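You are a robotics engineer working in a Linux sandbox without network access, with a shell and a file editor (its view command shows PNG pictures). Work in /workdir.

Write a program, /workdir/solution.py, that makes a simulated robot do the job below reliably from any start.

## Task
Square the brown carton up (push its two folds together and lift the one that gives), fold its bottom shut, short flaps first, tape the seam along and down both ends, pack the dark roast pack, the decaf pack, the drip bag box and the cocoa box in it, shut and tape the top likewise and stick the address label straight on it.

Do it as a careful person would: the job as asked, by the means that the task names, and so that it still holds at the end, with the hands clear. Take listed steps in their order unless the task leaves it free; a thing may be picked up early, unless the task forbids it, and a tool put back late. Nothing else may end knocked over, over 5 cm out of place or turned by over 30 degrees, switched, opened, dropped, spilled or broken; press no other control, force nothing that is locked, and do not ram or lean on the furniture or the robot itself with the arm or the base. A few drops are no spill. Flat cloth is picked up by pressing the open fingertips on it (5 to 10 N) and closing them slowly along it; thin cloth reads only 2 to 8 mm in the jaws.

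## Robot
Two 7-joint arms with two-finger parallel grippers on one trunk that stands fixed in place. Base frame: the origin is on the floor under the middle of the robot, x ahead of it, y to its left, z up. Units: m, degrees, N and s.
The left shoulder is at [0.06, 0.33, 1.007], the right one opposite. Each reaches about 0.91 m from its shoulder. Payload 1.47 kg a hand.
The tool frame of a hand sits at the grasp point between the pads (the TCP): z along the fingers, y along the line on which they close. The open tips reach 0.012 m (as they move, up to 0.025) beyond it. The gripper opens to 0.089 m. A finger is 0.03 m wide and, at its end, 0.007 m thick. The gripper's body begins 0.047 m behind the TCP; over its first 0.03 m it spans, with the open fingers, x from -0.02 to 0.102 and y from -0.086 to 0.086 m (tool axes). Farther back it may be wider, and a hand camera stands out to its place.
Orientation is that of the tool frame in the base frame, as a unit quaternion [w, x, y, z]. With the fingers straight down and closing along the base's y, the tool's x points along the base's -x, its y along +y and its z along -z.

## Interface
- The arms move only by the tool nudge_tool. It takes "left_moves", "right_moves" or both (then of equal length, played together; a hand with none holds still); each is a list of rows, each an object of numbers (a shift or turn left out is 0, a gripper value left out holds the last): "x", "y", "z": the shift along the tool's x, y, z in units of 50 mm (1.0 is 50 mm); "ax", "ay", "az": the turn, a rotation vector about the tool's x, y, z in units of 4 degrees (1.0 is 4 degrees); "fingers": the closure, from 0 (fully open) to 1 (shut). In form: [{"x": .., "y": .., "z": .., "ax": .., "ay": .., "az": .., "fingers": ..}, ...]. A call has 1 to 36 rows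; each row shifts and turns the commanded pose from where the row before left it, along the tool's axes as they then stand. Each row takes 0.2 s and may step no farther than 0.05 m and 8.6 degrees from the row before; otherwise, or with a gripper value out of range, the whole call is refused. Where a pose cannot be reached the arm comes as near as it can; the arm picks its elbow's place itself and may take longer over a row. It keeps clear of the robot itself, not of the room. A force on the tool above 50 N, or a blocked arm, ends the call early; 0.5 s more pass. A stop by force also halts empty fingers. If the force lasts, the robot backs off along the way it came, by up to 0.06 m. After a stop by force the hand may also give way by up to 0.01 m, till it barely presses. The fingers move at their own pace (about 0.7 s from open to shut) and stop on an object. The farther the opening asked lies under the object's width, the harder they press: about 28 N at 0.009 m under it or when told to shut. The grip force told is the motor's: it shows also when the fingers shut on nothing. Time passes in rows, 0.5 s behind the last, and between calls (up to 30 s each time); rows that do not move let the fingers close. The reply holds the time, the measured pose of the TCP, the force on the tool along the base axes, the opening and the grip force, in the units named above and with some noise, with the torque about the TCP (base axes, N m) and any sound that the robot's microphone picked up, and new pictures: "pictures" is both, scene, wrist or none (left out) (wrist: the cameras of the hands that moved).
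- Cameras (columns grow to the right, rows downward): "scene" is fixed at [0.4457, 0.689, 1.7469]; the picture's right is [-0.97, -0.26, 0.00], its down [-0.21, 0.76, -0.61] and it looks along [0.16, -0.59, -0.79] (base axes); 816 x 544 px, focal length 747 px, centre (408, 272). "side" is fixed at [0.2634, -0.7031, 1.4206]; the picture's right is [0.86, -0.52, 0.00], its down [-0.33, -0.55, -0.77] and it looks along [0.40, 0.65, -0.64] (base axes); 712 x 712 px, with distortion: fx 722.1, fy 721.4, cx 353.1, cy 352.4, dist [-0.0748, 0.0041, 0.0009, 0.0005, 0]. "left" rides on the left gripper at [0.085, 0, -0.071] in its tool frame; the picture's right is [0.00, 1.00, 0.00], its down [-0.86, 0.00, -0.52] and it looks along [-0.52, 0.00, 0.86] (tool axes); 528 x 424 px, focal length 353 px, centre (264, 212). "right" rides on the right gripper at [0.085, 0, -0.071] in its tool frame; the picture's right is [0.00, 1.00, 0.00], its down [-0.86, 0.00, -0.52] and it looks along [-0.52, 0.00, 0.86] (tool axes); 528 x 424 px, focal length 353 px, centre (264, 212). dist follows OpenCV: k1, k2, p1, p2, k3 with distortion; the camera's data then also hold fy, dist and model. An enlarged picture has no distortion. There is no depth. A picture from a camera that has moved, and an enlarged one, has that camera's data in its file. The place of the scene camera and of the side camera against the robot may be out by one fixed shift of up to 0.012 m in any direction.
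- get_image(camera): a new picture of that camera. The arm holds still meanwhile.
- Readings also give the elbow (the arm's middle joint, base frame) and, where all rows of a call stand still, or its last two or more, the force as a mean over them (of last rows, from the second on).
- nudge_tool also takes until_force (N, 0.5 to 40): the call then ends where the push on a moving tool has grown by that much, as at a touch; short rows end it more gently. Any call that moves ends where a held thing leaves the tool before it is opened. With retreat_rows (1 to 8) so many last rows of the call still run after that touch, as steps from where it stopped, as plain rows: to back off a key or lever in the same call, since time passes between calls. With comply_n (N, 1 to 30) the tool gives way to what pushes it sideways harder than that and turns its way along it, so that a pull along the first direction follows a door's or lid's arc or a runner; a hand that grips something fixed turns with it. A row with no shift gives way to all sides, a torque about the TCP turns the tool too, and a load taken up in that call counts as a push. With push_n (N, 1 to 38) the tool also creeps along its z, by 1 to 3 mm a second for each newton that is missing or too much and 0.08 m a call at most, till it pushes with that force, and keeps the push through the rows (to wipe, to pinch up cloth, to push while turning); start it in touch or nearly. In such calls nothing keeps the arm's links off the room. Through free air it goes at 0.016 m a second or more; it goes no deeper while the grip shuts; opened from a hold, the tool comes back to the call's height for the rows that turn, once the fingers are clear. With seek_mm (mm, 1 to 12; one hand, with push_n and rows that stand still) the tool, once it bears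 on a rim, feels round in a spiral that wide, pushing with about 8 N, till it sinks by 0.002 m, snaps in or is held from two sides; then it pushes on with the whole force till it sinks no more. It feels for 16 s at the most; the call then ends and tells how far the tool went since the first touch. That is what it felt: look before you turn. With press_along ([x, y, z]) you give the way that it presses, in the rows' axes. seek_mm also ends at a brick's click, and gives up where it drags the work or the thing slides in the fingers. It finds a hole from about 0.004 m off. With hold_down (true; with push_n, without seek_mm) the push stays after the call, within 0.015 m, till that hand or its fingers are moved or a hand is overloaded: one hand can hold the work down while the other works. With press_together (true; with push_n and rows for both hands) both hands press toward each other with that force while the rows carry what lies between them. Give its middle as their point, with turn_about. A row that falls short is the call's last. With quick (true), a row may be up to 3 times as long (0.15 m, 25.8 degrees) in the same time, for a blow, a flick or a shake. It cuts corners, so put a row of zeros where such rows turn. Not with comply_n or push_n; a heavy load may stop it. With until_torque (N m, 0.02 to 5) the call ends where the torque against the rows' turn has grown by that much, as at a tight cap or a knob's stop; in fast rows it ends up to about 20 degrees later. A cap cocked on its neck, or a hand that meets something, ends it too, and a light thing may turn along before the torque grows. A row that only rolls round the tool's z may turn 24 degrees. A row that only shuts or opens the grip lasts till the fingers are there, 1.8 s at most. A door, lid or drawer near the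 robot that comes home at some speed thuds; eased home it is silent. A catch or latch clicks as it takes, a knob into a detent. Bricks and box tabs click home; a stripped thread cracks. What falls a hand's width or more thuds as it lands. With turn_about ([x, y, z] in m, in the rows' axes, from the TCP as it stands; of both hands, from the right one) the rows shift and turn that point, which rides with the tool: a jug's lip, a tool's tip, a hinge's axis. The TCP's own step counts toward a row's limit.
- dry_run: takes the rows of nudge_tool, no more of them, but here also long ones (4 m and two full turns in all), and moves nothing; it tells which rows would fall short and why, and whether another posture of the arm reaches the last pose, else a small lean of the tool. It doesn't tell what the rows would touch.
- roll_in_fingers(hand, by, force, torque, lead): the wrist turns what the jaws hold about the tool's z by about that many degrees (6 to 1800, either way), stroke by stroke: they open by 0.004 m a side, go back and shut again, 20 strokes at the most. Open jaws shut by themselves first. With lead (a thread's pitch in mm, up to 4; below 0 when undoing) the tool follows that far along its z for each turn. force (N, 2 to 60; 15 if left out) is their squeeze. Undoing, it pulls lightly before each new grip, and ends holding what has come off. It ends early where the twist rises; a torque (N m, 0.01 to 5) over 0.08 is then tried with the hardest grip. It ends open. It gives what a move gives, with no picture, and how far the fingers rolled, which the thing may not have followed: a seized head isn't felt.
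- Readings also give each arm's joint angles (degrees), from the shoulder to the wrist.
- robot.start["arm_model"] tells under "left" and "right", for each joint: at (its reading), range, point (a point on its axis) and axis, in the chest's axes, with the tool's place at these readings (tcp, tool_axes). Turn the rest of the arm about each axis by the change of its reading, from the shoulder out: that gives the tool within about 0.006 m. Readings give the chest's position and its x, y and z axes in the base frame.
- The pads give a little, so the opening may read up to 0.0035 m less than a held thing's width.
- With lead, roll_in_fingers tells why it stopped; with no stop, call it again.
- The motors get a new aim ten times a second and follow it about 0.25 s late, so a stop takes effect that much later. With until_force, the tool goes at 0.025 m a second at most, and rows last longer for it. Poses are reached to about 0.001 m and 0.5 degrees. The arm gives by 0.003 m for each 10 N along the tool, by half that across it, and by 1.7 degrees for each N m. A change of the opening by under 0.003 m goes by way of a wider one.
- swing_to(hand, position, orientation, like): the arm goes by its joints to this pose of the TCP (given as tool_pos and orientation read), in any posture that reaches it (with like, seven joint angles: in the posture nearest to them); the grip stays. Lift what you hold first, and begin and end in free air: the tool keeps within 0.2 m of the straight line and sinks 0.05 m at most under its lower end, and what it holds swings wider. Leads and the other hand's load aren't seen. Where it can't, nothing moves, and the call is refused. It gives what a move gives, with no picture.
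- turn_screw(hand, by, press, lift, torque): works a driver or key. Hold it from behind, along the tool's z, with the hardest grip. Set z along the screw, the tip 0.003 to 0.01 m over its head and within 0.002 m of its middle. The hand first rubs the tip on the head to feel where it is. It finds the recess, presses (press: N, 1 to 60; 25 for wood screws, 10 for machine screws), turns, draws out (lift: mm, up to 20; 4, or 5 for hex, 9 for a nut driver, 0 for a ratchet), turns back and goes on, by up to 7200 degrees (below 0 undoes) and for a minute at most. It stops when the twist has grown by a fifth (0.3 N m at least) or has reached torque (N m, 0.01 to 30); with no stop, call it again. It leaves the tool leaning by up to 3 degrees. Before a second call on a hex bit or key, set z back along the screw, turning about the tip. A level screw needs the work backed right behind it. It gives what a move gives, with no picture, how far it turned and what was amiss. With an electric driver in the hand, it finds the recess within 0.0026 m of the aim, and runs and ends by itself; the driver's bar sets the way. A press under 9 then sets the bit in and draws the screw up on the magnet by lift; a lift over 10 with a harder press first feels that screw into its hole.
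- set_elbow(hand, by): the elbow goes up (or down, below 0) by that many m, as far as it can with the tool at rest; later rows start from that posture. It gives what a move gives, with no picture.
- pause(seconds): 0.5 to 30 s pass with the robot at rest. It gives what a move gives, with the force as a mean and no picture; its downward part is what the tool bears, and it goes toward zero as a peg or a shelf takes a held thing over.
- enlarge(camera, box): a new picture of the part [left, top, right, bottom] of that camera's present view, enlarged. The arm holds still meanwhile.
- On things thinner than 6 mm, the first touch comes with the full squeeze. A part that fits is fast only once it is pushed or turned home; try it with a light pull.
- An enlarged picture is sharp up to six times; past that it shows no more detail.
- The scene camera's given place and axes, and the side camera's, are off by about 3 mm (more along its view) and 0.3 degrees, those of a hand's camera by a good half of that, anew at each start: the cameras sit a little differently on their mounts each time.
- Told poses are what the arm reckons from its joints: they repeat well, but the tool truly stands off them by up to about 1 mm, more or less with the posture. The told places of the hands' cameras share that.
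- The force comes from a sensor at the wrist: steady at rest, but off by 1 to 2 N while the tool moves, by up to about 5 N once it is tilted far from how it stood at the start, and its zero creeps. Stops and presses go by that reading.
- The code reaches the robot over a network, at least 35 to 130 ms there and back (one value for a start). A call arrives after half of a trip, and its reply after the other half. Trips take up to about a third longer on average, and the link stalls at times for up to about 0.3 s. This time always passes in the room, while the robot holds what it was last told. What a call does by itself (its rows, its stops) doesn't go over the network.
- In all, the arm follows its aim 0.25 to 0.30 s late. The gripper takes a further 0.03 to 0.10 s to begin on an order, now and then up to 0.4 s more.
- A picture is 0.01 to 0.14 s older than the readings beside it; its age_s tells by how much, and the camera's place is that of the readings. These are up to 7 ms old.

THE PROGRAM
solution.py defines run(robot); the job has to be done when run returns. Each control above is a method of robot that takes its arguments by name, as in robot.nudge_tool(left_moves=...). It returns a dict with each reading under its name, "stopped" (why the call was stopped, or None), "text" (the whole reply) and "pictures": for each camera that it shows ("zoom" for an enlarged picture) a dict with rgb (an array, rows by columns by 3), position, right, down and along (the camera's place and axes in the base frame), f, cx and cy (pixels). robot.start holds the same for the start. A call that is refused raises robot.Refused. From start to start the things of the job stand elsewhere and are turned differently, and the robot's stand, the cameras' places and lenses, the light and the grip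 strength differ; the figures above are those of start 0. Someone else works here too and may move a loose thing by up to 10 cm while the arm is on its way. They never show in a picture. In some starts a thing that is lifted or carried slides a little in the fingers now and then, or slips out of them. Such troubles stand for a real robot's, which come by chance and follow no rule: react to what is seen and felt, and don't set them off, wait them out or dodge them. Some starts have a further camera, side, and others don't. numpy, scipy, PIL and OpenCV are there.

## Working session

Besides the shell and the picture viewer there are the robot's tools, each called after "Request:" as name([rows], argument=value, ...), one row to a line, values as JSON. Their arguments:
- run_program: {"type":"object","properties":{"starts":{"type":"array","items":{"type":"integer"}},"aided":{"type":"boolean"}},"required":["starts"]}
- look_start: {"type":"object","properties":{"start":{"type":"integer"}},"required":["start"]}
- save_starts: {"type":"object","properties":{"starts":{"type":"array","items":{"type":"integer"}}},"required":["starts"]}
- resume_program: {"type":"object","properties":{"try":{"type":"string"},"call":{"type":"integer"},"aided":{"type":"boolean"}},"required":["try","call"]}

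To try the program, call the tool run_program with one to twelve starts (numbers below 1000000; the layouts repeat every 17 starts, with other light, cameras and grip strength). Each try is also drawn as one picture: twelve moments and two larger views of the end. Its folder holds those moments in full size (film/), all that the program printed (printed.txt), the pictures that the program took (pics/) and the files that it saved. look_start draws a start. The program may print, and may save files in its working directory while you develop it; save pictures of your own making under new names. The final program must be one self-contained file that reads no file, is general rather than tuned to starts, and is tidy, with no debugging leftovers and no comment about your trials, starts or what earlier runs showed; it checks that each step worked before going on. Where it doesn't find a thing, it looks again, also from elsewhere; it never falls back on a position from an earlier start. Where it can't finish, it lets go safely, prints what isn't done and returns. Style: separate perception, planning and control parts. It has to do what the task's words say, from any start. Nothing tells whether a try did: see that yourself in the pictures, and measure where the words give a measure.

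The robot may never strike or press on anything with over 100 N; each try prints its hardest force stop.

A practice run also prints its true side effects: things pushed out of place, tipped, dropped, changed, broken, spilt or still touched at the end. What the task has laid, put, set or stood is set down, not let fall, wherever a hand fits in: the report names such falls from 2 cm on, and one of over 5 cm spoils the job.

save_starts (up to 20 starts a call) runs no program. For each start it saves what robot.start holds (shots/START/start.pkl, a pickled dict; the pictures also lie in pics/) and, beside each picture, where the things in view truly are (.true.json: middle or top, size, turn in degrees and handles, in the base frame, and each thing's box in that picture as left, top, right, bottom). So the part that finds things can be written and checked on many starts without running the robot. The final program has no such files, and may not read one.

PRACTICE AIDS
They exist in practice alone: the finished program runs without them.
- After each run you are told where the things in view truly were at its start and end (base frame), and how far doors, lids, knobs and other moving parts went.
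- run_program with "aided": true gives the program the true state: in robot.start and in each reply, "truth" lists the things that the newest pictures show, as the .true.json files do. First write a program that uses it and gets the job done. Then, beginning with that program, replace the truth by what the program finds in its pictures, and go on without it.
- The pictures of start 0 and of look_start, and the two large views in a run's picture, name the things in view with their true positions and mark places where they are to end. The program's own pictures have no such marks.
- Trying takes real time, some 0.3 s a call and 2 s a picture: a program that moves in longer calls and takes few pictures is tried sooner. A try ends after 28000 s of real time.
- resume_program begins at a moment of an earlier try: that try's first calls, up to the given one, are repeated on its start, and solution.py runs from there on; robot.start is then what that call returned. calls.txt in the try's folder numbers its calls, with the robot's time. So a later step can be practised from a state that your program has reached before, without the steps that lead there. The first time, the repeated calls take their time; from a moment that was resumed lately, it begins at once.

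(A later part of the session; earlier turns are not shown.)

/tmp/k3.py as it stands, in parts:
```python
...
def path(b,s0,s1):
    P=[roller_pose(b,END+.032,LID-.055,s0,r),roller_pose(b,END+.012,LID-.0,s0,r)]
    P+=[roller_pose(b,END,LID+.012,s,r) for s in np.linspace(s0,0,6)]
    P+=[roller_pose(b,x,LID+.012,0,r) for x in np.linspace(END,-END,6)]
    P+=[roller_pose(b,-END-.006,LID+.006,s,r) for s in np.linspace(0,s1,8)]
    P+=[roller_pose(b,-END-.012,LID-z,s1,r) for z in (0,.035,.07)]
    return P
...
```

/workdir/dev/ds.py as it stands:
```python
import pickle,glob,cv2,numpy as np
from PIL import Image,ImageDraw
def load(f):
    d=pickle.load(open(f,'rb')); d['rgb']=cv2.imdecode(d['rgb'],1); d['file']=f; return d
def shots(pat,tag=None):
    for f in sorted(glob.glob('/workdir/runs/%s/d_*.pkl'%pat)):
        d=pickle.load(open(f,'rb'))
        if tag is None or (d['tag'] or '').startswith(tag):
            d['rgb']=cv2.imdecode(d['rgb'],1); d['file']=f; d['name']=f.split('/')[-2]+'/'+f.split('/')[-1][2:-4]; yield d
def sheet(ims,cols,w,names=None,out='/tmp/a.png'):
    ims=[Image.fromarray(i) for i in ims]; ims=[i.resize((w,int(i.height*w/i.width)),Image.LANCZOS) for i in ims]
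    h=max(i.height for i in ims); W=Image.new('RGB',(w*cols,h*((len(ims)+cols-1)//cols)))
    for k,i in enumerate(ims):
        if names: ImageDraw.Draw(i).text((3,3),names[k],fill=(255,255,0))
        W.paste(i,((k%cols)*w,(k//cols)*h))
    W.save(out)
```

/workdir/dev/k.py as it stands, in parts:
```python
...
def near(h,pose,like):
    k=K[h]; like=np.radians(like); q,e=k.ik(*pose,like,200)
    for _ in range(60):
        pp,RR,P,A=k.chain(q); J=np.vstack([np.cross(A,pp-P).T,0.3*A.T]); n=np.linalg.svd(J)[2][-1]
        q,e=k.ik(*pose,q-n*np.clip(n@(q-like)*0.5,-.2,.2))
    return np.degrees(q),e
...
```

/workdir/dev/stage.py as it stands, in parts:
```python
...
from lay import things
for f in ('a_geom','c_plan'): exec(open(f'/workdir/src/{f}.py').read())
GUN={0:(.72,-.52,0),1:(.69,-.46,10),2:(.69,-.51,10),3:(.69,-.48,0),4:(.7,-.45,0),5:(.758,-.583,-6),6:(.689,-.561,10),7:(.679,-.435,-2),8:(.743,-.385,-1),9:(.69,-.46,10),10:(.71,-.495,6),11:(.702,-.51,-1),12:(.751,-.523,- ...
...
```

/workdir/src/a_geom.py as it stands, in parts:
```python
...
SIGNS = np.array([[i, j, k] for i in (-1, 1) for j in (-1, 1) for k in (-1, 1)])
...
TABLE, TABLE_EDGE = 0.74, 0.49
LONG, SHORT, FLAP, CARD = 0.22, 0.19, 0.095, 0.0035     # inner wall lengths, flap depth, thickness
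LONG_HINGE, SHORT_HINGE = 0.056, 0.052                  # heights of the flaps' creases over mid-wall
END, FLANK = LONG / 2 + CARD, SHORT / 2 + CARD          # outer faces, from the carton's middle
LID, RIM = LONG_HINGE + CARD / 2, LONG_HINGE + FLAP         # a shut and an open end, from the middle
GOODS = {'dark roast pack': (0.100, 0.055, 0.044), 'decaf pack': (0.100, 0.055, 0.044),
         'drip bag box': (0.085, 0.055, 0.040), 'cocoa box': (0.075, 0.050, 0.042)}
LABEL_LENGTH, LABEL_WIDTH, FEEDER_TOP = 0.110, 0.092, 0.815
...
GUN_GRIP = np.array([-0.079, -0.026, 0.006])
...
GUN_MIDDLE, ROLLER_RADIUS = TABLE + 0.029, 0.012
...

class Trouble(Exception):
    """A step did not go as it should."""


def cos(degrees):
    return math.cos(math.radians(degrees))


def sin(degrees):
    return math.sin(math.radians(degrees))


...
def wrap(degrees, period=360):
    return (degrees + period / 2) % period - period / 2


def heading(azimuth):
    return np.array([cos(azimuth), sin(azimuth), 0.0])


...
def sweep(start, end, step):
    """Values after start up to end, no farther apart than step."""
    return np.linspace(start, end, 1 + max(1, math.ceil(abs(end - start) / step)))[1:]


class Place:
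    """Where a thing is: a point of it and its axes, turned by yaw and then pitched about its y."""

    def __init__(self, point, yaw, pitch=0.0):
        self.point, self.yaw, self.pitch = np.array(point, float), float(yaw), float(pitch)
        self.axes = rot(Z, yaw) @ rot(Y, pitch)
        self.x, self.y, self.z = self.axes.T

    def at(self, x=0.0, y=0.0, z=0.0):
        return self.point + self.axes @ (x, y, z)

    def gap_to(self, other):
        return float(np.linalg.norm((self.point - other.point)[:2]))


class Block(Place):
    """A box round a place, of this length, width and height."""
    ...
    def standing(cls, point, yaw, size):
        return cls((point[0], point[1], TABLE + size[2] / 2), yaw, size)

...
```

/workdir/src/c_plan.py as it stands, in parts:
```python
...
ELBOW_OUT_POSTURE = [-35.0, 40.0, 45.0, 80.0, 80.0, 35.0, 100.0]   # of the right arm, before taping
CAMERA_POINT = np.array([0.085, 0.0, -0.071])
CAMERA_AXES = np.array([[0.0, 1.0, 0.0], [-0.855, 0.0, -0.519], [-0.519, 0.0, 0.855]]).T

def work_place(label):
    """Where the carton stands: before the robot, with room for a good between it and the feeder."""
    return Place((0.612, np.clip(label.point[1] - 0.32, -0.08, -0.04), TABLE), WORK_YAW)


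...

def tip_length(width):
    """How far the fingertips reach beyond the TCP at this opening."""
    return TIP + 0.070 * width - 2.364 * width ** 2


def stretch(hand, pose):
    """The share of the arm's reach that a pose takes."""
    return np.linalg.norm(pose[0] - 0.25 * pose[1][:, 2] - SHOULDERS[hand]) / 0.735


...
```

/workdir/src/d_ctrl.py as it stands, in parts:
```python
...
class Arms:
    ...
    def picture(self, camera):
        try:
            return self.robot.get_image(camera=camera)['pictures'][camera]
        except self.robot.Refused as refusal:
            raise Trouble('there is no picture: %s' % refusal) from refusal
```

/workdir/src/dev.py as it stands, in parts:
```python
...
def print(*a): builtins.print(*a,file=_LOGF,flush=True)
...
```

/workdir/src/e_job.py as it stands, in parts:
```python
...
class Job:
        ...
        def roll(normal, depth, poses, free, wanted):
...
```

Request:
run_program(starts=[34,35,38,40,42,50], aided=true)

```text
start 34: the program ran to its end; ended at 13 s after 14 calls; force stops 0; side effects: none; picture: runs/061_start34/film.png
truly, at the start (base frame, m): brown carton middle [0.651, -0.057, 0.742], turned -100.0 degrees; dark roast pack middle [0.549, 0.25, 0.762], turned -173.0 degrees; brown carton inside top [0.602, -0.049, 0.838], turned -100.0 degrees; decaf pack middle [0.603, -0.402, 0.762], turned -12.0 degrees; drip bag box middle [0.665, 0.134, 0.76], turned -173.0 degrees; cocoa box middle [0.793, -0.38, 0.761], turned -6.0 degrees; address label middle [0.654, 0.247, 0.815], turned -86.0 degrees; brown carton back bottom flap middle [0.517, -0.227, 0.752], turned to 0.0 degrees (shut 90.0, open 0.0); brown carton right bottom flap middle [0.519, -0.243, 0.745],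 turned to -0.0 degrees (shut 90.0, open 0.0); brown carton front bottom flap middle [0.549, -0.04, 0.742], turned to 0.0 degrees (shut 90.0, open 0.0); brown carton left bottom flap middle [0.555, -0.026, 0.749], turned to 0.0 degrees (shut 90.0, open 0.0); label feeder middle [0.682, 0.249, 0.777], turned -86.0 degrees; brown carton back wall middle [0.62, -0.245, 0.752], turned to 178.0 degrees (shut 90.0, open 0.0); brown carton right wall middle [0.617, -0.26, 0.745], turned to 2.0 degrees (shut 90.0, open 0.0); brown carton left wall middle [0.653, -0.042, 0.749], turned to 2.0 degrees (shut 90.0, open 0.0); brown carton back top flap middle [0.722, -0.262, 0.752], turned to 0.0 degrees (shut 90.0, open 0.0)
truly, at the end (base frame, m): brown carton middle [0.651, -0.057, 0.742], turned -100.0 degrees; dark roast pack middle [0.549, 0.25, 0.762], turned -173.0 degrees; brown carton inside top [0.602, -0.049, 0.838], turned -100.0 degrees; decaf pack middle [0.603, -0.402, 0.762], turned -12.0 degrees; drip bag box middle [0.665, 0.134, 0.76], turned -173.0 degrees; cocoa box middle [0.793, -0.38, 0.761], turned -6.0 degrees; address label middle [0.654, 0.247, 0.815], turned -86.0 degrees; brown carton back bottom flap middle [0.517, -0.227, 0.752], turned to 0.0 degrees (shut 90.0, open 0.0)
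truly, parts that move: brown carton back bottom flap turns from 90 (shut) to 0 (open) degrees: 0 at the start, 0 to 0 on the way, 0 at the end; brown carton right bottom flap turns from 90 (shut) to 0 (open) degrees: -0 at the start, -0 to -0 on the way, -0 at the end; brown carton front bottom flap turns from 90 (shut) to 0 (open) degrees: 0 at the start, 0 to 0 on the way, 0 at the end; brown carton left bottom flap turns from 90 (shut) to 0 (open) degrees: 0 at the start, 0 to 0 on the way, 0 at the end; brown carton back wall turns from 90 (shut) to 0 (open) degrees: 178 at the start, 178 to 178 on the way, 178 at the end; brown carton right wall turns from 90 (shut) to 0 (open) degrees: 2 at the start, 2 to 2 on the way, 2 at the end; brown carton left wall turns from 90 (shut) to 0 (open) degrees: 2 at the start, 2 to 2 on the way, 2 at the end; brown carton back top flap turns from 90 (shut) to 0 (open) degrees: 0 at the start, 0 to 0 on the way, 0 at the end
TROUBLE in finding the things : a thing of the job cannot be found call 11

start 35: the program ran to its end; ended at 13 s after 14 calls; force stops 0; side effects: none; picture: runs/061_start35/film.png
truly, at the start (base frame, m): brown carton middle [0.68, 0.035, 0.742], turned -90.0 degrees; dark roast pack middle [0.588, 0.385, 0.762], turned -69.0 degrees; brown carton inside top [0.63, 0.035, 0.838], turned -90.0 degrees; decaf pack middle [0.585, -0.332, 0.762], turned -2.0 degrees; drip bag box middle [0.543, 0.261, 0.76], turned -33.0 degrees; cocoa box middle [0.693, -0.322, 0.761], turned -1.0 degrees; address label middle [0.678, 0.335, 0.815], turned -90.0 degrees; brown carton back bottom flap middle [0.576, -0.155, 0.752], turned to 0.0 degrees (shut 90.0, open 0.0); brown carton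 right bottom flap middle [0.58, -0.17, 0.745], turned to -0.0 degrees (shut 90.0, open 0.0); brown carton left bottom flap middle [0.58, 0.05, 0.749], turned to 0.0 degrees (shut 90.0, open 0.0); brown carton front bottom flap middle [0.576, 0.035, 0.742], turned to 0.0 degrees (shut 90.0, open 0.0); brown carton back wall middle [0.68, -0.155, 0.752], turned to 178.0 degrees (shut 90.0, open 0.0); brown carton right wall middle [0.68, -0.17, 0.745], turned to 2.0 degrees (shut 90.0, open 0.0); brown carton left wall middle [0.68, 0.05, 0.749], turned to 2.0 degrees (shut 90.0, open 0.0); label feeder middle [0.706, 0.335, 0.777], turned -90.0 degrees; brown carton back top flap middle [0.784, -0.155, 0.752], turned to 0.0 degrees (shut 90.0, open 0.0)
truly, at the end (base frame, m): brown carton middle [0.68, 0.035, 0.742], turned -90.0 degrees; dark roast pack middle [0.588, 0.385, 0.762], turned -69.0 degrees; brown carton inside top [0.63, 0.035, 0.838], turned -90.0 degrees; decaf pack middle [0.585, -0.332, 0.762], turned -2.0 degrees; drip bag box middle [0.543, 0.261, 0.76], turned -33.0 degrees; cocoa box middle [0.693, -0.322, 0.761], turned -1.0 degrees; address label middle [0.678, 0.335, 0.815], turned -90.0 degrees
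truly, parts that move: brown carton back bottom flap turns from 90 (shut) to 0 (open) degrees: 0 at the start, 0 to 0 on the way, 0 at the end; brown carton right bottom flap turns from 90 (shut) to 0 (open) degrees: -0 at the start, -0 to -0 on the way, -0 at the end; brown carton left bottom flap turns from 90 (shut) to 0 (open) degrees: 0 at the start, 0 to 0 on the way, 0 at the end; brown carton front bottom flap turns from 90 (shut) to 0 (open) degrees: 0 at the start, 0 to 0 on the way, 0 at the end; brown carton back wall turns from 90 (shut) to 0 (open) degrees: 178 at the start, 178 to 178 on the way, 178 at the end; brown carton right wall turns from 90 (shut) to 0 (open) degrees: 2 at the start, 2 to 2 on the way, 2 at the end; brown carton left wall turns from 90 (shut) to 0 (open) degrees: 2 at the start, 2 to 2 on the way, 2 at the end; brown carton back top flap turns from 90 (shut) to 0 (open) degrees: 0 at the start, 0 to 0 on the way, 0 at the end
TROUBLE in finding the things : a thing of the job cannot be found call 11

start 38: the program ran to its end; ended at 13 s after 14 calls; force stops 0; side effects: none; picture: runs/061_start38/film.png
truly, at the start (base frame, m): brown carton middle [0.694, 0.093, 0.742], turned -105.0 degrees; dark roast pack middle [0.621, 0.399, 0.762], turned -149.0 degrees; brown carton inside top [0.646, 0.106, 0.838], turned -105.0 degrees; decaf pack middle [0.562, -0.261, 0.762], turned 10.0 degrees; drip bag box middle [0.694, 0.271, 0.76], turned -3.0 degrees; cocoa box middle [0.763, -0.271, 0.761], turned -11.0 degrees; address label middle [0.758, 0.414, 0.815], turned -120.0 degrees; brown carton back bottom flap middle [0.546, -0.064, 0.752], turned to 0.0 degrees (shut 90.0, open 0.0); brown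 carton back wall middle [0.646, -0.091, 0.752], turned to 178.0 degrees (shut 90.0, open 0.0); brown carton front bottom flap middle [0.594, 0.119, 0.742], turned to 0.0 degrees (shut 90.0, open 0.0); brown carton left bottom flap middle [0.601, 0.133, 0.749], turned to 0.0 degrees (shut 90.0, open 0.0); brown carton back top flap middle [0.746, -0.117, 0.752], turned to 0.0 degrees (shut 90.0, open 0.0); brown carton left wall middle [0.698, 0.108, 0.749], turned to 2.0 degrees (shut 90.0, open 0.0)
truly, at the end (base frame, m): brown carton middle [0.694, 0.093, 0.742], turned -105.0 degrees; dark roast pack middle [0.621, 0.399, 0.762], turned -149.0 degrees; brown carton inside top [0.646, 0.106, 0.838], turned -105.0 degrees; decaf pack middle [0.562, -0.261, 0.762], turned 10.0 degrees; drip bag box middle [0.694, 0.271, 0.76], turned -3.0 degrees; cocoa box middle [0.763, -0.271, 0.761], turned -11.0 degrees; address label middle [0.758, 0.414, 0.815], turned -120.0 degrees; brown carton back bottom flap middle [0.546, -0.064, 0.752], turned to 0.0 degrees (shut 90.0, open 0.0)
truly, parts that move: brown carton back bottom flap turns from 90 (shut) to 0 (open) degrees: 0 at the start, 0 to 0 on the way, 0 at the end; brown carton back wall turns from 90 (shut) to 0 (open) degrees: 178 at the start, 178 to 178 on the way, 178 at the end; brown carton front bottom flap turns from 90 (shut) to 0 (open) degrees: 0 at the start, 0 to 0 on the way, 0 at the end; brown carton left bottom flap turns from 90 (shut) to 0 (open) degrees: 0 at the start, 0 to 0 on the way, 0 at the end; brown carton back top flap turns from 90 (shut) to 0 (open) degrees: 0 at the start, 0 to 0 on the way, 0 at the end; brown carton left wall turns from 90 (shut) to 0 (open) degrees: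 2 at the start, 2 to 2 on the way, 2 at the end; brown carton right bottom flap turns from 90 (shut) to 0 (open) degrees: -0 at the start, -0 to -0 on the way, -0 at the end
TROUBLE in finding the things : a thing of the job cannot be found call 11

start 40: the program ran to its end; ended at 13 s after 14 calls; force stops 0; side effects: none; picture: runs/061_start40/film.png
truly, at the start (base frame, m): dark roast pack middle [0.547, 0.092, 0.762], turned 17.0 degrees; brown carton inside top [0.63, -0.065, 0.838], turned -90.0 degrees; decaf pack middle [0.585, -0.432, 0.762], turned -2.0 degrees; drip bag box middle [0.715, 0.112, 0.76], turned -3.0 degrees; cocoa box middle [0.71, -0.432, 0.761], turned 2.0 degrees; address label middle [0.678, 0.235, 0.815], turned -90.0 degrees; brown carton back bottom flap middle [0.576, -0.255, 0.752], turned to 0.0 degrees (shut 90.0, open 0.0); brown carton right bottom flap middle [0.58, -0.27, 0.745], turned to -0.0 degrees (shut 90.0, open 0.0); brown carton front bottom flap middle [0.576, -0.065, 0.742], turned to 0.0 degrees (shut 90.0, open 0.0); brown carton left bottom flap middle [0.58, -0.05, 0.749], turned to 0.0 degrees (shut 90.0, open 0.0); brown carton back wall middle [0.68, -0.255, 0.752], turned to 178.0 degrees (shut 90.0, open 0.0); brown carton right wall middle [0.68, -0.27, 0.745], turned to 2.0 degrees (shut 90.0, open 0.0); brown carton left wall middle [0.68, -0.05, 0.749], turned to 2.0 degrees (shut 90.0, open 0.0)
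truly, at the end (base frame, m): brown carton middle [0.68, -0.065, 0.742], turned -90.0 degrees; dark roast pack middle [0.547, 0.092, 0.762], turned 17.0 degrees; brown carton inside top [0.63, -0.065, 0.838], turned -90.0 degrees; decaf pack middle [0.585, -0.432, 0.762], turned -2.0 degrees; drip bag box middle [0.715, 0.112, 0.76], turned -3.0 degrees; cocoa box middle [0.71, -0.432, 0.761], turned 2.0 degrees; address label middle [0.678, 0.235, 0.815], turned -90.0 degrees
truly, parts that move: brown carton back bottom flap turns from 90 (shut) to 0 (open) degrees: 0 at the start, 0 to 0 on the way, 0 at the end; brown carton right bottom flap turns from 90 (shut) to 0 (open) degrees: -0 at the start, -0 to -0 on the way, -0 at the end; brown carton front bottom flap turns from 90 (shut) to 0 (open) degrees: 0 at the start, 0 to 0 on the way, 0 at the end; brown carton left bottom flap turns from 90 (shut) to 0 (open) degrees: 0 at the start, 0 to 0 on the way, 0 at the end; brown carton back wall turns from 90 (shut) to 0 (open) degrees: 178 at the start, 178 to 178 on the way, 178 at the end; brown carton right wall turns from 90 (shut) to 0 (open) degrees: 2 at the start, 2 to 2 on the way, 2 at the end; brown carton left wall turns from 90 (shut) to 0 (open) degrees: 2 at the start, 2 to 2 on the way, 2 at the end
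TROUBLE in finding the things : a thing of the job cannot be found call 11

start 42: the program ran to its end; ended at 13 s after 14 calls; force stops 0; side effects: none; picture: runs/061_start42/film.png
truly, at the start (base frame, m): brown carton middle [0.658, 0.144, 0.742], turned -84.0 degrees; dark roast pack middle [0.593, 0.355, 0.762], turned -29.0 degrees; brown carton inside top [0.609, 0.139, 0.838], turned -84.0 degrees; decaf pack middle [0.58, -0.204, 0.762], turned 21.0 degrees; drip bag box middle [0.71, 0.32, 0.76], turned 3.0 degrees; cocoa box middle [0.715, -0.256, 0.761], turned 83.0 degrees; address label middle [0.728, 0.471, 0.815], turned -120.0 degrees
truly, at the end (base frame, m): brown carton middle [0.658, 0.144, 0.742], turned -84.0 degrees; dark roast pack middle [0.593, 0.355, 0.762], turned -29.0 degrees; brown carton inside top [0.609, 0.139, 0.838], turned -84.0 degrees; decaf pack middle [0.58, -0.204, 0.762], turned 21.0 degrees; drip bag box middle [0.71, 0.32, 0.76], turned 3.0 degrees; cocoa box middle [0.715, -0.256, 0.761], turned 83.0 degrees; address label middle [0.728, 0.471, 0.815], turned -120.0 degrees; brown carton left bottom flap middle [0.557, 0.149, 0.749], turned to 0.0 degrees (shut 90.0, open 0.0)
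truly, parts that move: brown carton left bottom flap turns from 90 (shut) to 0 (open) degrees: 0 at the start, 0 to 0 on the way, 0 at the end
TROUBLE in finding the things : a thing of the job cannot be found call 11

start 50: the program ran to its end; ended at 14 s after 14 calls; force stops 0; side effects: none; picture: runs/061_start50/film.png
truly, at the start (base frame, m): brown carton middle [0.678, -0.035, 0.742], turned -94.0 degrees; dark roast pack middle [0.615, 0.31, 0.762], turned -143.0 degrees; brown carton inside top [0.629, -0.032, 0.838], turned -94.0 degrees; decaf pack middle [0.641, -0.402, 0.762], turned -14.0 degrees; drip bag box middle [0.726, 0.149, 0.76], turned 110.0 degrees; cocoa box middle [0.858, -0.316, 0.761], turned -26.0 degrees; address label middle [0.729, 0.314, 0.815], turned -97.0 degrees; brown carton back bottom flap middle [0.562, -0.217, 0.752], turned to 0.0 degrees (shut 90.0, open 0.0); brown carton right bottom flap middle [0.564, -0.233, 0.745], turned to -0.0 degrees (shut 90.0, open 0.0); brown carton front bottom flap middle [0.575, -0.028, 0.742], turned to 0.0 degrees (shut 90.0, open 0.0); brown carton left bottom flap middle [0.58, -0.013, 0.749], turned to 0.0 degrees (shut 90.0, open 0.0); brown carton back wall middle [0.665, -0.225, 0.752], turned to 178.0 degrees (shut 90.0, open 0.0); brown carton right wall middle [0.664, -0.24, 0.745], turned to 2.0 degrees (shut 90.0, open 0.0); brown carton left wall middle [0.679, -0.02, 0.749], turned to 2.0 degrees (shut 90.0, open 0.0); brown carton back top flap middle [0.769, -0.232, 0.752], turned to 0.0 degrees (shut 90.0, open 0.0); brown carton right top flap middle [0.764, -0.247, 0.745], turned to -0.0 degrees (shut 90.0, open 0.0)
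truly, at the end (base frame, m): brown carton middle [0.678, -0.035, 0.742], turned -94.0 degrees; dark roast pack middle [0.615, 0.31, 0.762], turned -143.0 degrees; brown carton inside top [0.629, -0.032, 0.838], turned -94.0 degrees; decaf pack middle [0.641, -0.402, 0.762], turned -14.0 degrees; drip bag box middle [0.726, 0.149, 0.76], turned 110.0 degrees; cocoa box middle [0.858, -0.316, 0.761], turned -26.0 degrees; address label middle [0.729, 0.314, 0.815], turned -97.0 degrees
truly, parts that move: brown carton back bottom flap turns from 90 (shut) to 0 (open) degrees: 0 at the start, 0 to 0 on the way, 0 at the end; brown carton right bottom flap turns from 90 (shut) to 0 (open) degrees: -0 at the start, -0 to -0 on the way, -0 at the end; brown carton front bottom flap turns from 90 (shut) to 0 (open) degrees: 0 at the start, 0 to 0 on the way, 0 at the end; brown carton left bottom flap turns from 90 (shut) to 0 (open) degrees: 0 at the start, 0 to 0 on the way, 0 at the end; brown carton back wall turns from 90 (shut) to 0 (open) degrees: 178 at the start, 178 to 178 on the way, 178 at the end; brown carton right wall turns from 90 (shut) to 0 (open) degrees: 2 at the start, 2 to 2 on the way, 2 at the end; brown carton left wall turns from 90 (shut) to 0 (open) degrees: 2 at the start, 2 to 2 on the way, 2 at the end; brown carton back top flap turns from 90 (shut) to 0 (open) degrees: 0 at the start, 0 to 0 on the way, 0 at the end
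TROUBLE in finding the things : a thing of the job cannot be found call 11
```

```bash
cd /workdir/dev; python3 -c "
from ds import *
for d in shots('061_start34'): print(d['name'],[t['name'].replace('brown carton','c') for t in d['truth']])
for d in shots('060_start22'): print(d['name'],d['tag'],[t['name'].replace('brown carton','c') for t in d['truth'] if 'carton' not in t['name']],len(d['truth']))
"
```

```text
061_start34/004_left ['c', 'dark roast pack', 'c inside', 'decaf pack', 'drip bag box', 'cocoa box', 'address label', 'c back bottom flap', 'c right bottom flap']
061_start34/005_right ['c', 'dark roast pack', 'c inside', 'decaf pack', 'drip bag box', 'cocoa box', 'address label', 'c back bottom flap', 'c right bottom flap']
061_start34/007_left ['c', 'dark roast pack', 'c inside', 'decaf pack', 'drip bag box', 'cocoa box', 'address label']
061_start34/008_right ['c', 'dark roast pack', 'c inside', 'decaf pack', 'drip bag box', 'cocoa box', 'address label']
061_start34/010_left ['c', 'dark roast pack', 'c inside', 'decaf pack', 'drip bag box', 'cocoa box', 'address label', 'c back bottom flap']
061_start34/011_right ['c', 'dark roast pack', 'c inside', 'decaf pack', 'drip bag box', 'cocoa box', 'address label', 'c back bottom flap']
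061_start34/012_scene ['c', 'dark roast pack', 'c inside', 'decaf pack', 'drip bag box', 'cocoa box', 'address label', 'c back bottom flap']
061_start34/013_left ['c', 'dark roast pack', 'c inside', 'decaf pack', 'drip bag box', 'cocoa box', 'address label', 'c back bottom flap']
061_start34/014_right ['c', 'dark roast pack', 'c inside', 'decaf pack', 'drip bag box', 'cocoa box', 'address label', 'c back bottom flap']
060_start22/003_left table ['dark roast pack', 'decaf pack', 'drip bag box', 'cocoa box', 'address label'] 9
060_start22/004_right table ['dark roast pack', 'decaf pack', 'drip bag box', 'cocoa box', 'address label'] 9
060_start22/006_left good dark roast pack ['dark roast pack', 'decaf pack', 'drip bag box', 'cocoa box', 'address label', 'label feeder', 'red tape gun'] 16
060_start22/007_right good decaf pack ['dark roast pack', 'decaf pack', 'drip bag box', 'cocoa box', 'address label', 'label feeder', 'red tape gun'] 16
060_start22/009_left hover dark roast pack ['dark roast pack', 'decaf pack', 'drip bag box', 'cocoa box', 'address label', 'label feeder'] 16
060_start22/012_right hover decaf pack ['dark roast pack', 'decaf pack', 'drip bag box', 'cocoa box', 'address label', 'red tape gun', 'label feeder'] 16
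060_start22/015_left good drip bag box ['dark roast pack', 'decaf pack', 'drip bag box', 'cocoa box', 'address label', 'label feeder', 'red tape gun'] 16
060_start22/016_right good cocoa box ['dark roast pack', 'decaf pack', 'drip bag box', 'cocoa box', 'address label', 'label feeder', 'red tape gun'] 16
060_start22/018_right hover cocoa box ['dark roast pack', 'decaf pack', 'drip bag box', 'cocoa box', 'address label', 'red tape gun', 'label feeder'] 16
060_start22/021_left table2 ['dark roast pack', 'decaf pack', 'drip bag box', 'cocoa box', 'address label'] 7
060_start22/022_right table2 ['dark roast pack', 'decaf pack', 'drip bag box', 'cocoa box', 'address label'] 7
060_start22/024_left label ['dark roast pack', 'decaf pack', 'drip bag box', 'cocoa box', 'address label', 'red tape gun', 'label feeder'] 15
060_start22/025_right gun ['dark roast pack', 'decaf pack', 'drip bag box', 'cocoa box', 'address label', 'red tape gun', 'label feeder'] 15
060_start22/027_right gunhover ['dark roast pack', 'decaf pack', 'drip bag box', 'cocoa box', 'address label', 'red tape gun', 'label feeder'] 15
```

```bash
cd /workdir/dev; cat > /tmp/col.py <<'EOF'
import sys; sys.path.insert(0,'/workdir/dev')
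from ds import *
exec(open('/workdir/src/a_geom.py').read())
np.set_printoptions(precision=2,suppress=True,linewidth=200)
def proj(d,P):
    q=(np.atleast_2d(P)-d['position'])@np.array([d['right'],d['down'],d['along']]).T
    return q[:,:2]/q[:,2:]*d['f']+(d['cx'],d['cy'])
S={}
G=[]
for d in shots('060_*'):
    im=cv2.GaussianBlur(d['rgb'].astype(np.float32),(0,0),1)
    mx,mn=im.max(2),im.min(2); grey=np.median(im[((mx-mn)<0.25*mx)&(mx>60)&(mx<180)],0); G.append(np.r_[grey/grey.mean(),grey.mean()])
    hsv=cv2.cvtColor(np.clip(im/grey*grey.mean()/255,0,None).astype(np.float32),cv2.COLOR_RGB2HSV); hsv[...,2]*=255/grey.mean()
    def add(k,P):
        p=proj(d,P).round().astype(int)
        for x,y in p:
            if 5<x<523 and 5<y<230: S.setdefault(k,[]).append(hsv[y,x]*1)
    T=d['T']
    for n,z in GOODS.items():
        b=Block.standing(T[n]['centre'],T[n]['yaw'],z); add(n,[b.at(sx*(z[0]/2-0.006),sy*(z[1]/2-0.006),z[2]/2) for sx in(-1,1) for sy in (-1,1)])
    c=T['brown carton']; p=Place(c['centre'],c['yaw']); add('carton',[p.at(a,b,0.008) for a in(-0.05,0.03,0.15,0.24) for b in(-0.1,0,0.1)])
    L=Place(T['address label']['centre'],T['address label']['yaw']+90); add('label',[L.at(a,b) for a in(-0.05,0.0) for b in(-0.042,0.042)]); add('feeder',[L.at(0.07,b,-0.002) for b in(-0.03,0,0.03)])
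    if 'red tape gun' in T:
        g=Place(T['red tape gun']['centre'],T['red tape gun']['yaw']); g=Place(g.at(0.0355,0.0085),g.yaw)
        add('roll',[g.at(0.046*cos(a),0.046*sin(a),0.026) for a in range(0,360,45)]); add('hub',[g.at(0.024*cos(a),0.024*sin(a),0.028) for a in range(0,360,45)]); add('handle',[g.at(x,-0.026,0.016) for x in(-0.08,-0.11,-0.14,-0.17)])
    add('table',[(x,y,0.74) for x in(0.505,0.86) for y in(-0.52,0.5)])
print(np.percentile(G,[0,5,50,95,100],axis=0))
for k,v in S.items():
    v=np.array(v); v[:,0]=(v[:,0]+40)%360-40; P=np.percentile(v,[1,5,50,95,99],axis=0); print('%-16s'%k,len(v),'H',P[:,0].round(),'S',P[:,1],'V',P[:,2])
EOF
python3 /tmp/col.py
```

```text
[[  0.93   0.94   0.96  78.  ]
 [  0.93   0.95   0.98  82.27]
 [  1.     0.98   1.02  96.83]
 [  1.04   0.99   1.09 119.63]
 [  1.05   1.     1.12 134.74]]
dark roast pack  166 H [ 0.  1.  3.  5. 12.] S [0.19 0.34 0.66 0.76 0.77] V [0.69 0.8  1.1  1.51 1.61]
drip bag box     231 H [216. 216. 217. 219. 220.] S [0.29 0.43 0.58 0.63 0.64] V [0.7  0.81 1.06 1.28 1.37]
carton           590 H [31. 31. 32. 34. 35.] S [0.43 0.43 0.45 0.47 0.47] V [0.69 0.82 1.3  1.57 1.73]
label            200 H [36. 38. 47. 73. 81.] S [0.02 0.02 0.05 0.08 0.09] V [1.1  1.41 2.06 2.23 2.29]
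feeder           138 H [199. 201. 211. 219. 224.] S [0.05 0.06 0.1  0.14 0.16] V [0.53 0.54 0.61 0.65 0.68]
table            86 H [ -4.   5. 144. 257. 309.] S [0.01 0.01 0.04 0.8  0.83] V [0.26 0.34 0.85 1.25 1.37]
decaf pack       167 H [119. 126. 136. 140. 143.] S [0.13 0.24 0.46 0.51 0.52] V [0.62 0.73 0.94 1.2  1.49]
cocoa box        243 H [39. 40. 42. 43. 43.] S [0.5  0.64 0.75 0.79 0.8 ] V [1.29 1.56 1.81 1.98 2.06]
handle           128 H [3. 3. 4. 4. 5.] S [0.63 0.67 0.76 0.79 0.8 ] V [1.16 1.2  1.35 1.5  1.55]
roll             395 H [28. 30. 31. 32. 32.] S [0.49 0.58 0.8  0.82 0.83] V [1.01 1.1  1.29 1.46 1.62]
hub              406 H [3. 3. 4. 6. 7.] S [0.58 0.63 0.78 0.8  0.81] V [1.14 1.19 1.33 1.47 1.59]
```

```bash
cd /workdir/src; cat > b_perc.py <<'EOF'


# ----------------------------------------------------------------------------------------------
# Perception: things are found by colour, and placed by fitting the outline of a model of them
# ----------------------------------------------------------------------------------------------
# Each colour: its hue, how far the hue may be off, and the least and the most saturation.
COLOURS = {'card': (32, 8, 0.27, 0.62), 'tape': (29, 7, 0.58, 1.0), 'carton': (31, 8, 0.27, 1.0),
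           'red': (3, 13, 0.28, 1.0), 'green': (136, 30, 0.2, 1.0), 'blue': (217, 16, 0.3, 1.0),
           'yellow': (42, 5.5, 0.52, 1.0)}
GOOD_COLOURS = dict(zip(GOODS, ('red', 'green', 'blue', 'yellow')))


class View:
    """A picture from a hand's camera. Grey is how the table looks to that camera."""

    def __init__(self, picture, width, grey=None):
        self.eye, self.focal = np.array(picture['position']), picture['f']
        self.axes = np.column_stack([picture[name] for name in ('right', 'down', 'along')])
        self.centre = np.array([picture['cx'], picture['cy']]) - 0.5
        rgb = cv2.GaussianBlur(np.asarray(picture['rgb'], np.float32), (0, 0), 0.8)
        self.clear = self._past_fingers(rgb.shape[:2], width)
        self.grey = self._table_grey(rgb) if grey is None else grey
        self.rgb = (rgb / self.grey).astype(np.float32)
        self.hue, self.saturation, self.value = cv2.split(cv2.cvtColor(self.rgb, cv2.COLOR_RGB2HSV))
        self.shares = {}

    def _past_fingers(self, shape, width):
        clear = np.ones(shape, np.uint8)
        outline = [(-0.002, tip_length(width) + 0.003), (0.016, tip_length(width) + 0.003), (0.032, -0.012),
                   (0.05, -0.045), (-0.012, -0.045)]
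        for side in (-1, 1):
            points = [(x, side * (width / 2 + y), z) for x in (-0.02, 0.02) for y, z in outline]
            rays = (points - CAMERA_POINT) @ CAMERA_AXES
            pixels = rays[:, :2] / rays[:, 2:] * self.focal + self.centre
            cv2.fillConvexPoly(clear, cv2.convexHull(pixels.astype(np.int32)), 0)
        return clear

    def _table_grey(self, rgb):
        spots = [(x, y, TABLE) for x in np.linspace(0.52, 0.84, 17) for y in np.linspace(-0.6, 0.55, 58)]
        pixels = self.project(np.array(spots))
        colours = self.sample(rgb, pixels[self.shows(pixels)])
        return np.median(colours[np.ptp(colours, axis=1) < 0.27 * colours.max(1)], 0)

    def project(self, points):
        rays = (points - self.eye) @ self.axes
        return rays[..., :2] / np.maximum(rays[..., 2:], 0.01) * self.focal + self.centre

    def on_plane(self, pixels, height):
        rays = np.column_stack([(pixels - self.centre) / self.focal, np.ones(len(pixels))]) @ self.axes.T
        return self.eye + rays * (height - self.eye[2]) / np.minimum(rays[:, 2:], -0.01)

    @staticmethod
    def sample(image, pixels):
        maps = np.asarray(pixels, np.float32).reshape(len(pixels), -1, 2)
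        values = cv2.remap(image, maps, None, cv2.INTER_LINEAR) if len(maps) else np.zeros(0)
        return values.reshape(pixels.shape[:-1] + image.shape[2:])

    def shows(self, pixels):
        return self.sample(self.clear, pixels) > 0

    def share(self, colour):
        """How much each pixel is of this colour, from 0 to 1."""
        if colour not in self.shares:
            if colour == 'white':
                margins = [(self.value - 1.4) / 0.5, (0.2 - self.saturation) / 0.1]
            else:
                hue, spread, least, most = COLOURS[colour]
                margins = [(1 - np.abs(wrap(self.hue - hue)) / spread) * 2, (self.saturation - least) / 0.14,
                           (most + 0.05 - self.saturation) / 0.1, (self.value - 0.16) / 0.1]
            self.shares[colour] = (np.clip(np.min(margins, 0) + 0.5, 0, 1) * self.clear).astype(np.float32)
        return self.shares[colour]

    def cover(self, colour, points):
        """The share of this colour at those of the points that the view shows."""
        pixels = self.project(np.array(points))
        return self.sample(self.share(colour), pixels[self.shows(pixels)])

    def patches(self, colour, height, least, most):
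        """The patches of a colour over the table, each as points at this height, that have an
        area between least and most; the largest come first."""
        mask = cv2.morphologyEx((self.share(colour) > 0.5).astype(np.uint8), cv2.MORPH_CLOSE, np.ones((3, 3), np.uint8))
        found = []
        for contour in cv2.findContours(mask, cv2.RETR_EXTERNAL, cv2.CHAIN_APPROX_SIMPLE)[0]:
            if len(contour) > 3:
                points = self.on_plane(cv2.convexHull(contour)[:, 0], height)
                area, (x, y, _) = cv2.contourArea(points[:, :2].astype(np.float32)), points.mean(0)
                if least < area < most and 0.42 < x < 1.02 and abs(y) < 0.76:
                    found.append((area, points))
        return [points for _, points in sorted(found, key=lambda patch: -patch[0])[:4]]


def bounds(points):
    """The middle, and the azimuth of the long side, of the least rectangle round level points."""
    middle, (first, second), angle = cv2.minAreaRect((points[:, :2] * 1000).astype(np.float32))
    return middle[0] / 1000, middle[1] / 1000, angle + (90 if second > first else 0)


def outline_samples(view, solids):
    """Spots along the common outline of convex solids: the weights that make each of them from
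    the solids' corners, and the outward normals in the picture."""
    corners = view.project(np.concatenate(solids))
    firsts = np.cumsum([0] + [len(solid) for solid in solids])
    hulls = [first + cv2.convexHull(corners[first:last].astype(np.float32), returnPoints=False)[:, 0]
             for first, last in zip(firsts, firsts[1:])]
    edges = [(corners[hull], np.roll(corners[hull], -1, 0) - corners[hull]) for hull in hulls]
    outward = [along[:, ::-1] * (1, -1) / (1e-9 + np.linalg.norm(along, axis=1)[:, None]) for _, along in edges]
    weights, normals, identity = [], [], np.eye(len(corners))
    spacing = max(3, np.ptp(np.clip(corners, 0, 530), axis=0).max() / 40)
    for hull, (_, along), out in zip(hulls, edges, outward):
        for start, end, length, normal in zip(hull, np.roll(hull, -1), np.linalg.norm(along, axis=1), out):
            count = min(100, round(length / spacing))
            t = (np.arange(count)[:, None] + 0.5) / max(count, 1)
            weights.append((1 - t) * identity[start] + t * identity[end])
            normals.append(np.tile(normal, (count, 1)))
    weights, normals = np.concatenate(weights), np.concatenate(normals)
    pixels = view.project(weights @ np.concatenate(solids))
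    keep = view.shows(pixels + 4 * normals) & view.shows(pixels - 4 * normals)
    for (starts, _), out in zip(edges, outward):
        for beyond in (1.5, 4):
            keep &= ((pixels + beyond * normals) @ out.T - (starts * out).sum(1)).max(1) > 0
    return weights[keep], normals[keep], pixels[keep]


def edge_offsets(view, colour, pixels, normals, reach):
    """How far along each normal the colour ends, and whether it clearly does."""
    steps = np.arange(-reach - 3, reach + 4)
    lines = pixels[:, None] + steps[:, None] * normals[:, None]
    share, rgb = view.sample(view.share(colour), lines), np.sqrt(view.sample(view.rgb, lines))
    fall = (share[:, :-6] + share[:, 1:-5] - share[:, 5:-1] - share[:, 6:]) / 2
    change = np.linalg.norm(rgb[:, 2:] - rgb[:, :-2], axis=2)
    strength = np.maximum(fall, 0) * np.sqrt(change[:, 2:-2]) * view.shows(lines[:, 6:])
    rows, best = np.arange(len(pixels)), (strength / (1 + (steps[3:-3] / reach) ** 2 / 2)).argmax(1)
    before, peak, after = (change[rows, best + k] for k in (1, 2, 3))
    fine = np.clip((after - before) / np.maximum(2 * (2 * peak - before - after), 1e-3), -1, 1)
    return best - reach + fine, (fall[rows, best] > 0.35) & (strength[rows, best] > 0)


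def fit_outline(views, colour, model, start, slack, reaches=(10, 5, 3)):
    """Move the model's values from start until its outline follows the colour's edge; slack is how
    far each may be off. Gives the values and the share of the outline that is borne out."""
    start, slack = np.array(start, float), np.array(slack, float)
    values, support = start, 0.0
    for reach in reaches:
        marks, count = [], 0
        for view in views:
            weights, normals, pixels = outline_samples(view, model(values))
            count += len(pixels)
            if len(pixels):
                offsets, clear = edge_offsets(view, colour, pixels, normals, reach)
                marks.append((view, weights[clear], normals[clear], (pixels + offsets[:, None] * normals)[clear]))
        if sum(len(mark[1]) for mark in marks) < 20:
            return values, 0.0

        def misses(scaled):
            corners = np.concatenate(model(start + scaled * slack))
            return np.concatenate([((view.project(weights @ corners) - edges) * normals).sum(1)
                                   for view, weights, normals, edges in marks] + [scaled])

        fit = least_squares(misses, (values - start) / slack, loss='cauchy', f_scale=reach / 3, max_nfev=10)
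        values = start + fit.x * slack
        allowed = np.concatenate([1.0 + 0.002 * view.focal / np.linalg.norm(weights @ np.concatenate(model(values)) - view.eye, axis=1)
                                  for view, weights, _, _ in marks])
        support = float((np.abs(fit.fun[:-len(start)]) < allowed).sum() / count)
    return values, support


def best_fit(fits, least):
    """The values of the best of several fits, or None if even that is poor."""
    values, support = max(fits, key=lambda fit: fit[1], default=(None, 0))
    return values if support > least else None


PLACE_SLACK = (0.05, 0.05, 40)


def find_block(views, colour, size, height, starts):
    def model(values):
        return [Block((*values[:2], height), values[2], size).corners()]

    fits = [fit_outline(views, colour, model, start, PLACE_SLACK) for start in starts]
    return [(Block((*values[:2], height), values[2], size), support) for values, support in fits]


def find_flat(views):
    points = [patch for view in views for patch in view.patches('card', TABLE + 0.008, 0.02, 0.2)
              if abs(patch[:, 1].mean()) < 0.5]
    if not points:
        return None
    x, y, yaw = bounds(np.concatenate(points))
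    size = (2 * RIM, LONG + SHORT + CARD, 0.007)
    return best_fit(find_block(views, 'card', size, TABLE + 0.0045, [(x, y, wrap(yaw + 90, 180))]), 0.55)


def find_good(views, name, floors=(TABLE,)):
    """The good, on whichever face it lies."""
    colour, (length, width, height) = GOOD_COLOURS[name], GOODS[name]
    starts = [bounds(patch) for view in views for patch in view.patches(colour, floors[0] + 0.03, 0.0015, 0.03)]
    starts = [(x, y, yaw + turn) for x, y, yaw in starts for turn in (0, 60, 120)]
    fits = []
    for size in ((length, width, height), (length, height, width), (width, height, length)):
        fits += [fit for floor in floors for fit in find_block(views, colour, size, floor + size[2] / 2, starts)]
        if best_fit(fits, 0.85) is not None:
            break
    return best_fit(fits, 0.6)


def find_label(views):
    """The label on its feeder; its x points to the end that the feeder carries."""
    starts = [bounds(patch) for view in views for patch in view.patches('white', FEEDER_TOP, 0.007, 0.014)]
    label = best_fit(find_block(views, 'white', (LABEL_LENGTH, LABEL_WIDTH, 0.0004), FEEDER_TOP, starts), 0.6)
    if label is None:
        return None
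    return Place(label.point, wrap(label.yaw, 180))


def gun_solids(values):
    """The red parts of the gun: the hub of its roll and its handle."""
    gun = Place((*values[:2], GUN_MIDDLE), values[2])
    hub = np.array([0.038 * heading(azimuth) for azimuth in range(0, 360, 15)]) + gun.at(z=0.028)
    return [hub, Block(gun.at(-0.124, GUN_GRIP[1]), gun.yaw, (0.13, 0.02, 0.03)).corners()]


def find_gun(views, near=None):
    starts = [] if near is None else [(*near.point[:2], near.yaw)]
    for view in views:
        for patch in view.patches('red', GUN_MIDDLE + 0.028, 0.003, 0.006):
            places = [Place((*bounds(patch)[:2], GUN_MIDDLE + 0.015), yaw) for yaw in range(-180, 180, 6)]
            gun = max(places, key=lambda gun: view.cover('red', [gun.at(x, GUN_GRIP[1]) for x in sweep(-0.06, -0.18, 0.01)]).sum())
            starts.append((*gun.point[:2], gun.yaw))
    values = best_fit([fit_outline(views, 'red', gun_solids, start, PLACE_SLACK) for start in starts], 0.6)
    return None if values is None else Place((*values[:2], GUN_MIDDLE), values[2])


class Shape:
    """A state of the carton: the height of its middle, the angles of its lower and upper flaps,
    and how far the upper ones may be off."""

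    def __init__(self, middle, lower, upper, slack=3, lying=False):
        self.middle, self.lower, self.upper, self.slack, self.lying = TABLE + middle, lower, upper, slack, lying

    def solids(self, values):
        x, y, yaw, skew = values[:4]
        if self.lying:
            short, axis = heading(yaw + 90), -heading(yaw)
            long = Z * cos(skew) - short * sin(skew)
        else:
            long, short, axis = heading(yaw), heading(yaw + 90 + skew), Z
        middle = np.array([x, y, self.middle])
        solids = [middle + SIGNS @ (long * END, short * FLANK, axis * LONG_HINGE)]
        walls = [(side * out, along * (length / 2 - 0.002), side * out * (across + CARD) / 2, hinge)
                 for out, along, length, across, hinge in ((short, long, LONG, SHORT, LONG_HINGE),
                                                           (long, short, SHORT, LONG, SHORT_HINGE)) for side in (1, -1)]
        for up, angles in ((axis, values[4:]), (-axis, [self.lower] * 4)):
            for (out, half, wall, hinge), angle in zip(walls, angles):
                flap = (up * cos(angle) - out * sin(angle)) * FLAP / 2
                face = (up * sin(angle) + out * cos(angle)) * CARD / 2
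                solids.append(middle + wall + up * hinge + flap + SIGNS @ (half, flap, face))
        return solids


TUBE = Shape(END, 0, 0, lying=True)
BOTTOM_OPEN, BOTTOM_FOLDED, BOTTOM_SHUT = Shape(RIM, 0, 0), Shape(RIM, 0, 50, 15), Shape(RIM, 0, 90)
TOP_OPEN, TOP_FOLDED, TOP_SHUT = Shape(LID, 90, 0), Shape(LID, 90, 50, 15), Shape(LID, 90, 90)


class Carton(Place):
    """The carton as seen: skew is how far its walls are off square, flaps the upper ones' angles."""

    def __init__(self, shape, values):
        super().__init__((*values[:2], shape.middle), values[2], -90 if shape.lying else 0)
        self.skew, self.flaps = values[3], values[4:]


def find_carton(views, near, shape):
    fits = []
    for shift in [0 * X] + [0.07 * heading(azimuth) for azimuth in range(0, 360, 60)]:
        start = (*(near.point + shift)[:2], near.yaw, 0, *[shape.upper] * 4)
        fits.append(fit_outline(views, 'carton', shape.solids, start, (0.05, 0.05, 20, 10, *[shape.slack] * 4),
                                (30, 16, 8, 4, 3)))
        if fits[-1][1] > 0.8:
            break
    values = best_fit(fits, 0.6)
    return None if values is None else Carton(shape, values)
EOF
python3 - <<'EOF'
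p=open('/workdir/src/c_plan.py').read(); g=open('/workdir/src/a_geom.py').read()
cam=p[p.index("CAMERA_POINT ="):p.index("\n\ndef work_place")]
p=p.replace(cam,'')
tl=p[p.index("def tip_length"):p.index("def stretch")]
p=p.replace(tl,'')
g=g.replace("\n\nclass Trouble",cam.rstrip('\n').replace("-0.071])","-0.071])           # a hand's camera, in the tool frame")+"\n\n\nclass Trouble",1)
g=g.replace("class Place:",tl+"class Place:",1)
open('/workdir/src/c_plan.py','w').write(p); open('/workdir/src/a_geom.py','w').write(g)
EOF
sed -n 28,42p a_geom.py
cat > ../dev/pt.py <<'EOF'
import sys,time; sys.path.insert(0,'/workdir/dev')
from ds import *
for f in ('a_geom','b_perc','c_plan'): exec(open(f'/workdir/src/{f}.py').read())
np.set_printoptions(precision=1,suppress=True,linewidth=200)
_bf=best_fit; SUP=[0]
def best_fit(fits,least):
    SUP[0]=max([f[1] for f in fits],default=0); return _bf(fits,least)
def run_views(pat):
    for r in sorted(glob.glob('/workdir/runs/'+pat)):
        G={}; D=[]
        for d in shots(r.split('/')[-1]):
            if d['camera']=='scene': continue
            d['view']=View(d,d['width'],G.get(d['camera'])); G.setdefault(d['camera'],d['view'].grey); D.append(d)
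        yield r.split('/')[-1],D
def tgun(T): g=Place(T['red tape gun']['centre'],T['red tape gun']['yaw']); return Place(g.at(0.0355,0.0085),g.yaw)
def err(p,t,period=180):
    if p is None: return np.r_[np.nan,np.nan,np.nan,SUP[0]*100]
    return np.r_[(t.axes.T@(p.point-t.point))[:2]*1000,wrap(p.yaw-t.yaw,period),SUP[0]*100]
def draw(view,solids,img):
    img=img.copy(); w,n,p=outline_samples(view,solids)
    for q in p: cv2.circle(img,tuple(int(round(v)) for v in q),1,(0,255,255),-1)
    return img
def report(E):
    for k,v in E.items():
        a=np.array([e for _,e in v]); ok=~np.isnan(a[:,0])
        print('%-22s n=%d fail=%d mean'%(k,len(a),(~ok).sum()),a[ok].mean(0),'sd',a[ok].std(0),'max',np.abs(a[ok][:,:-1]).max(0),'minsup %.0f'%a[ok][:,-1].min(),[(n,int(e[-1])) for n,e in v if np.isnan(e[0])][:5])
EOF
cat > /tmp/t.py <<'EOF'
exec(open('/workdir/dev/pt.py').read())
E={}; t0=time.time()
for r,D in run_views('060_*'):
    T=D[-1]['T']; add=lambda k,e:E.setdefault(k,[]).append((r[-2:],e))
    V=[d['view'] for d in D[:2]]; c=T['brown carton']
    add('flat',err(find_flat(V),Place(np.array(c['centre'])+0.095*heading(c['yaw']),c['yaw']+90)))
    L=Place(T['address label']['centre'],T['address label']['yaw']+90)
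    add('label far',err(find_label(V),L)); add('gun far',err(find_gun(V),tgun(T),360))
    for n in GOODS: add('far '+n,err(find_good(V,n),Place(T[n]['centre'],T[n]['yaw'])))
    for d in D:
        k,_,n=d['tag'].partition(' '); V=[d['view']]
        if k in('good','hover'): add(d['tag'],err(find_good(V,n),Place(T[n]['centre'],T[n]['yaw'])))
        if k=='label': add(k,err(find_label(V),L))
        if k=='gun': add(k,err(find_gun(V),tgun(T),360))
        if k=='gunhover': add(k,err(find_gun(V,tgun(T)),tgun(T),360))
report(E); print(time.time()-t0)
EOF
python3 /tmp/t.py
```

```text
GOODS = {'dark roast pack': (0.100, 0.055, 0.044), 'decaf pack': (0.100, 0.055, 0.044),
         'drip bag box': (0.085, 0.055, 0.040), 'cocoa box': (0.075, 0.050, 0.042)}
LABEL_LENGTH, LABEL_WIDTH, FEEDER_TOP = 0.110, 0.092, 0.815

# The gun's frame lies in the axis of its roll: x toward the nose, z up as it lies.
GUN_GRIP = np.array([-0.079, -0.026, 0.006])
GUN_ROLLER = np.array([0.106, -0.059, 0.001])
GUN_MIDDLE, ROLLER_RADIUS = TABLE + 0.029, 0.012

FULL_WIDTH, TIP = 0.0888, 0.0245                        # open jaws; shut fingertips beyond the TCP
TIP_CORNERS = np.array([[i * x, j * y, z] for x, y, z in ((0.016, 0.006, TIP), (0.008, 0.013, 0.015))
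                        for i in (-1, 1) for j in (-1, 1)])
CAMERA_POINT = np.array([0.085, 0.0, -0.071])           # a hand's camera, in the tool frame
CAMERA_AXES = np.array([[0.0, 1.0, 0.0], [-0.855, 0.0, -0.519], [-0.519, 0.0, 0.855]]).T
Traceback (most recent call last):
  File "/tmp/t.py", line 14, in <module>
    if k=='gun': add(k,err(find_gun(V),tgun(T),360))
                           ~~~~~~~~^^^
  File "<string>", line 228, in find_gun
  File "<string>", line 228, in <lambda>
  File "<string>", line 76, in cover
  File "<string>", line 54, in sample
ValueError: cannot reshape array of size 0 into shape (0,newaxis,2)
```

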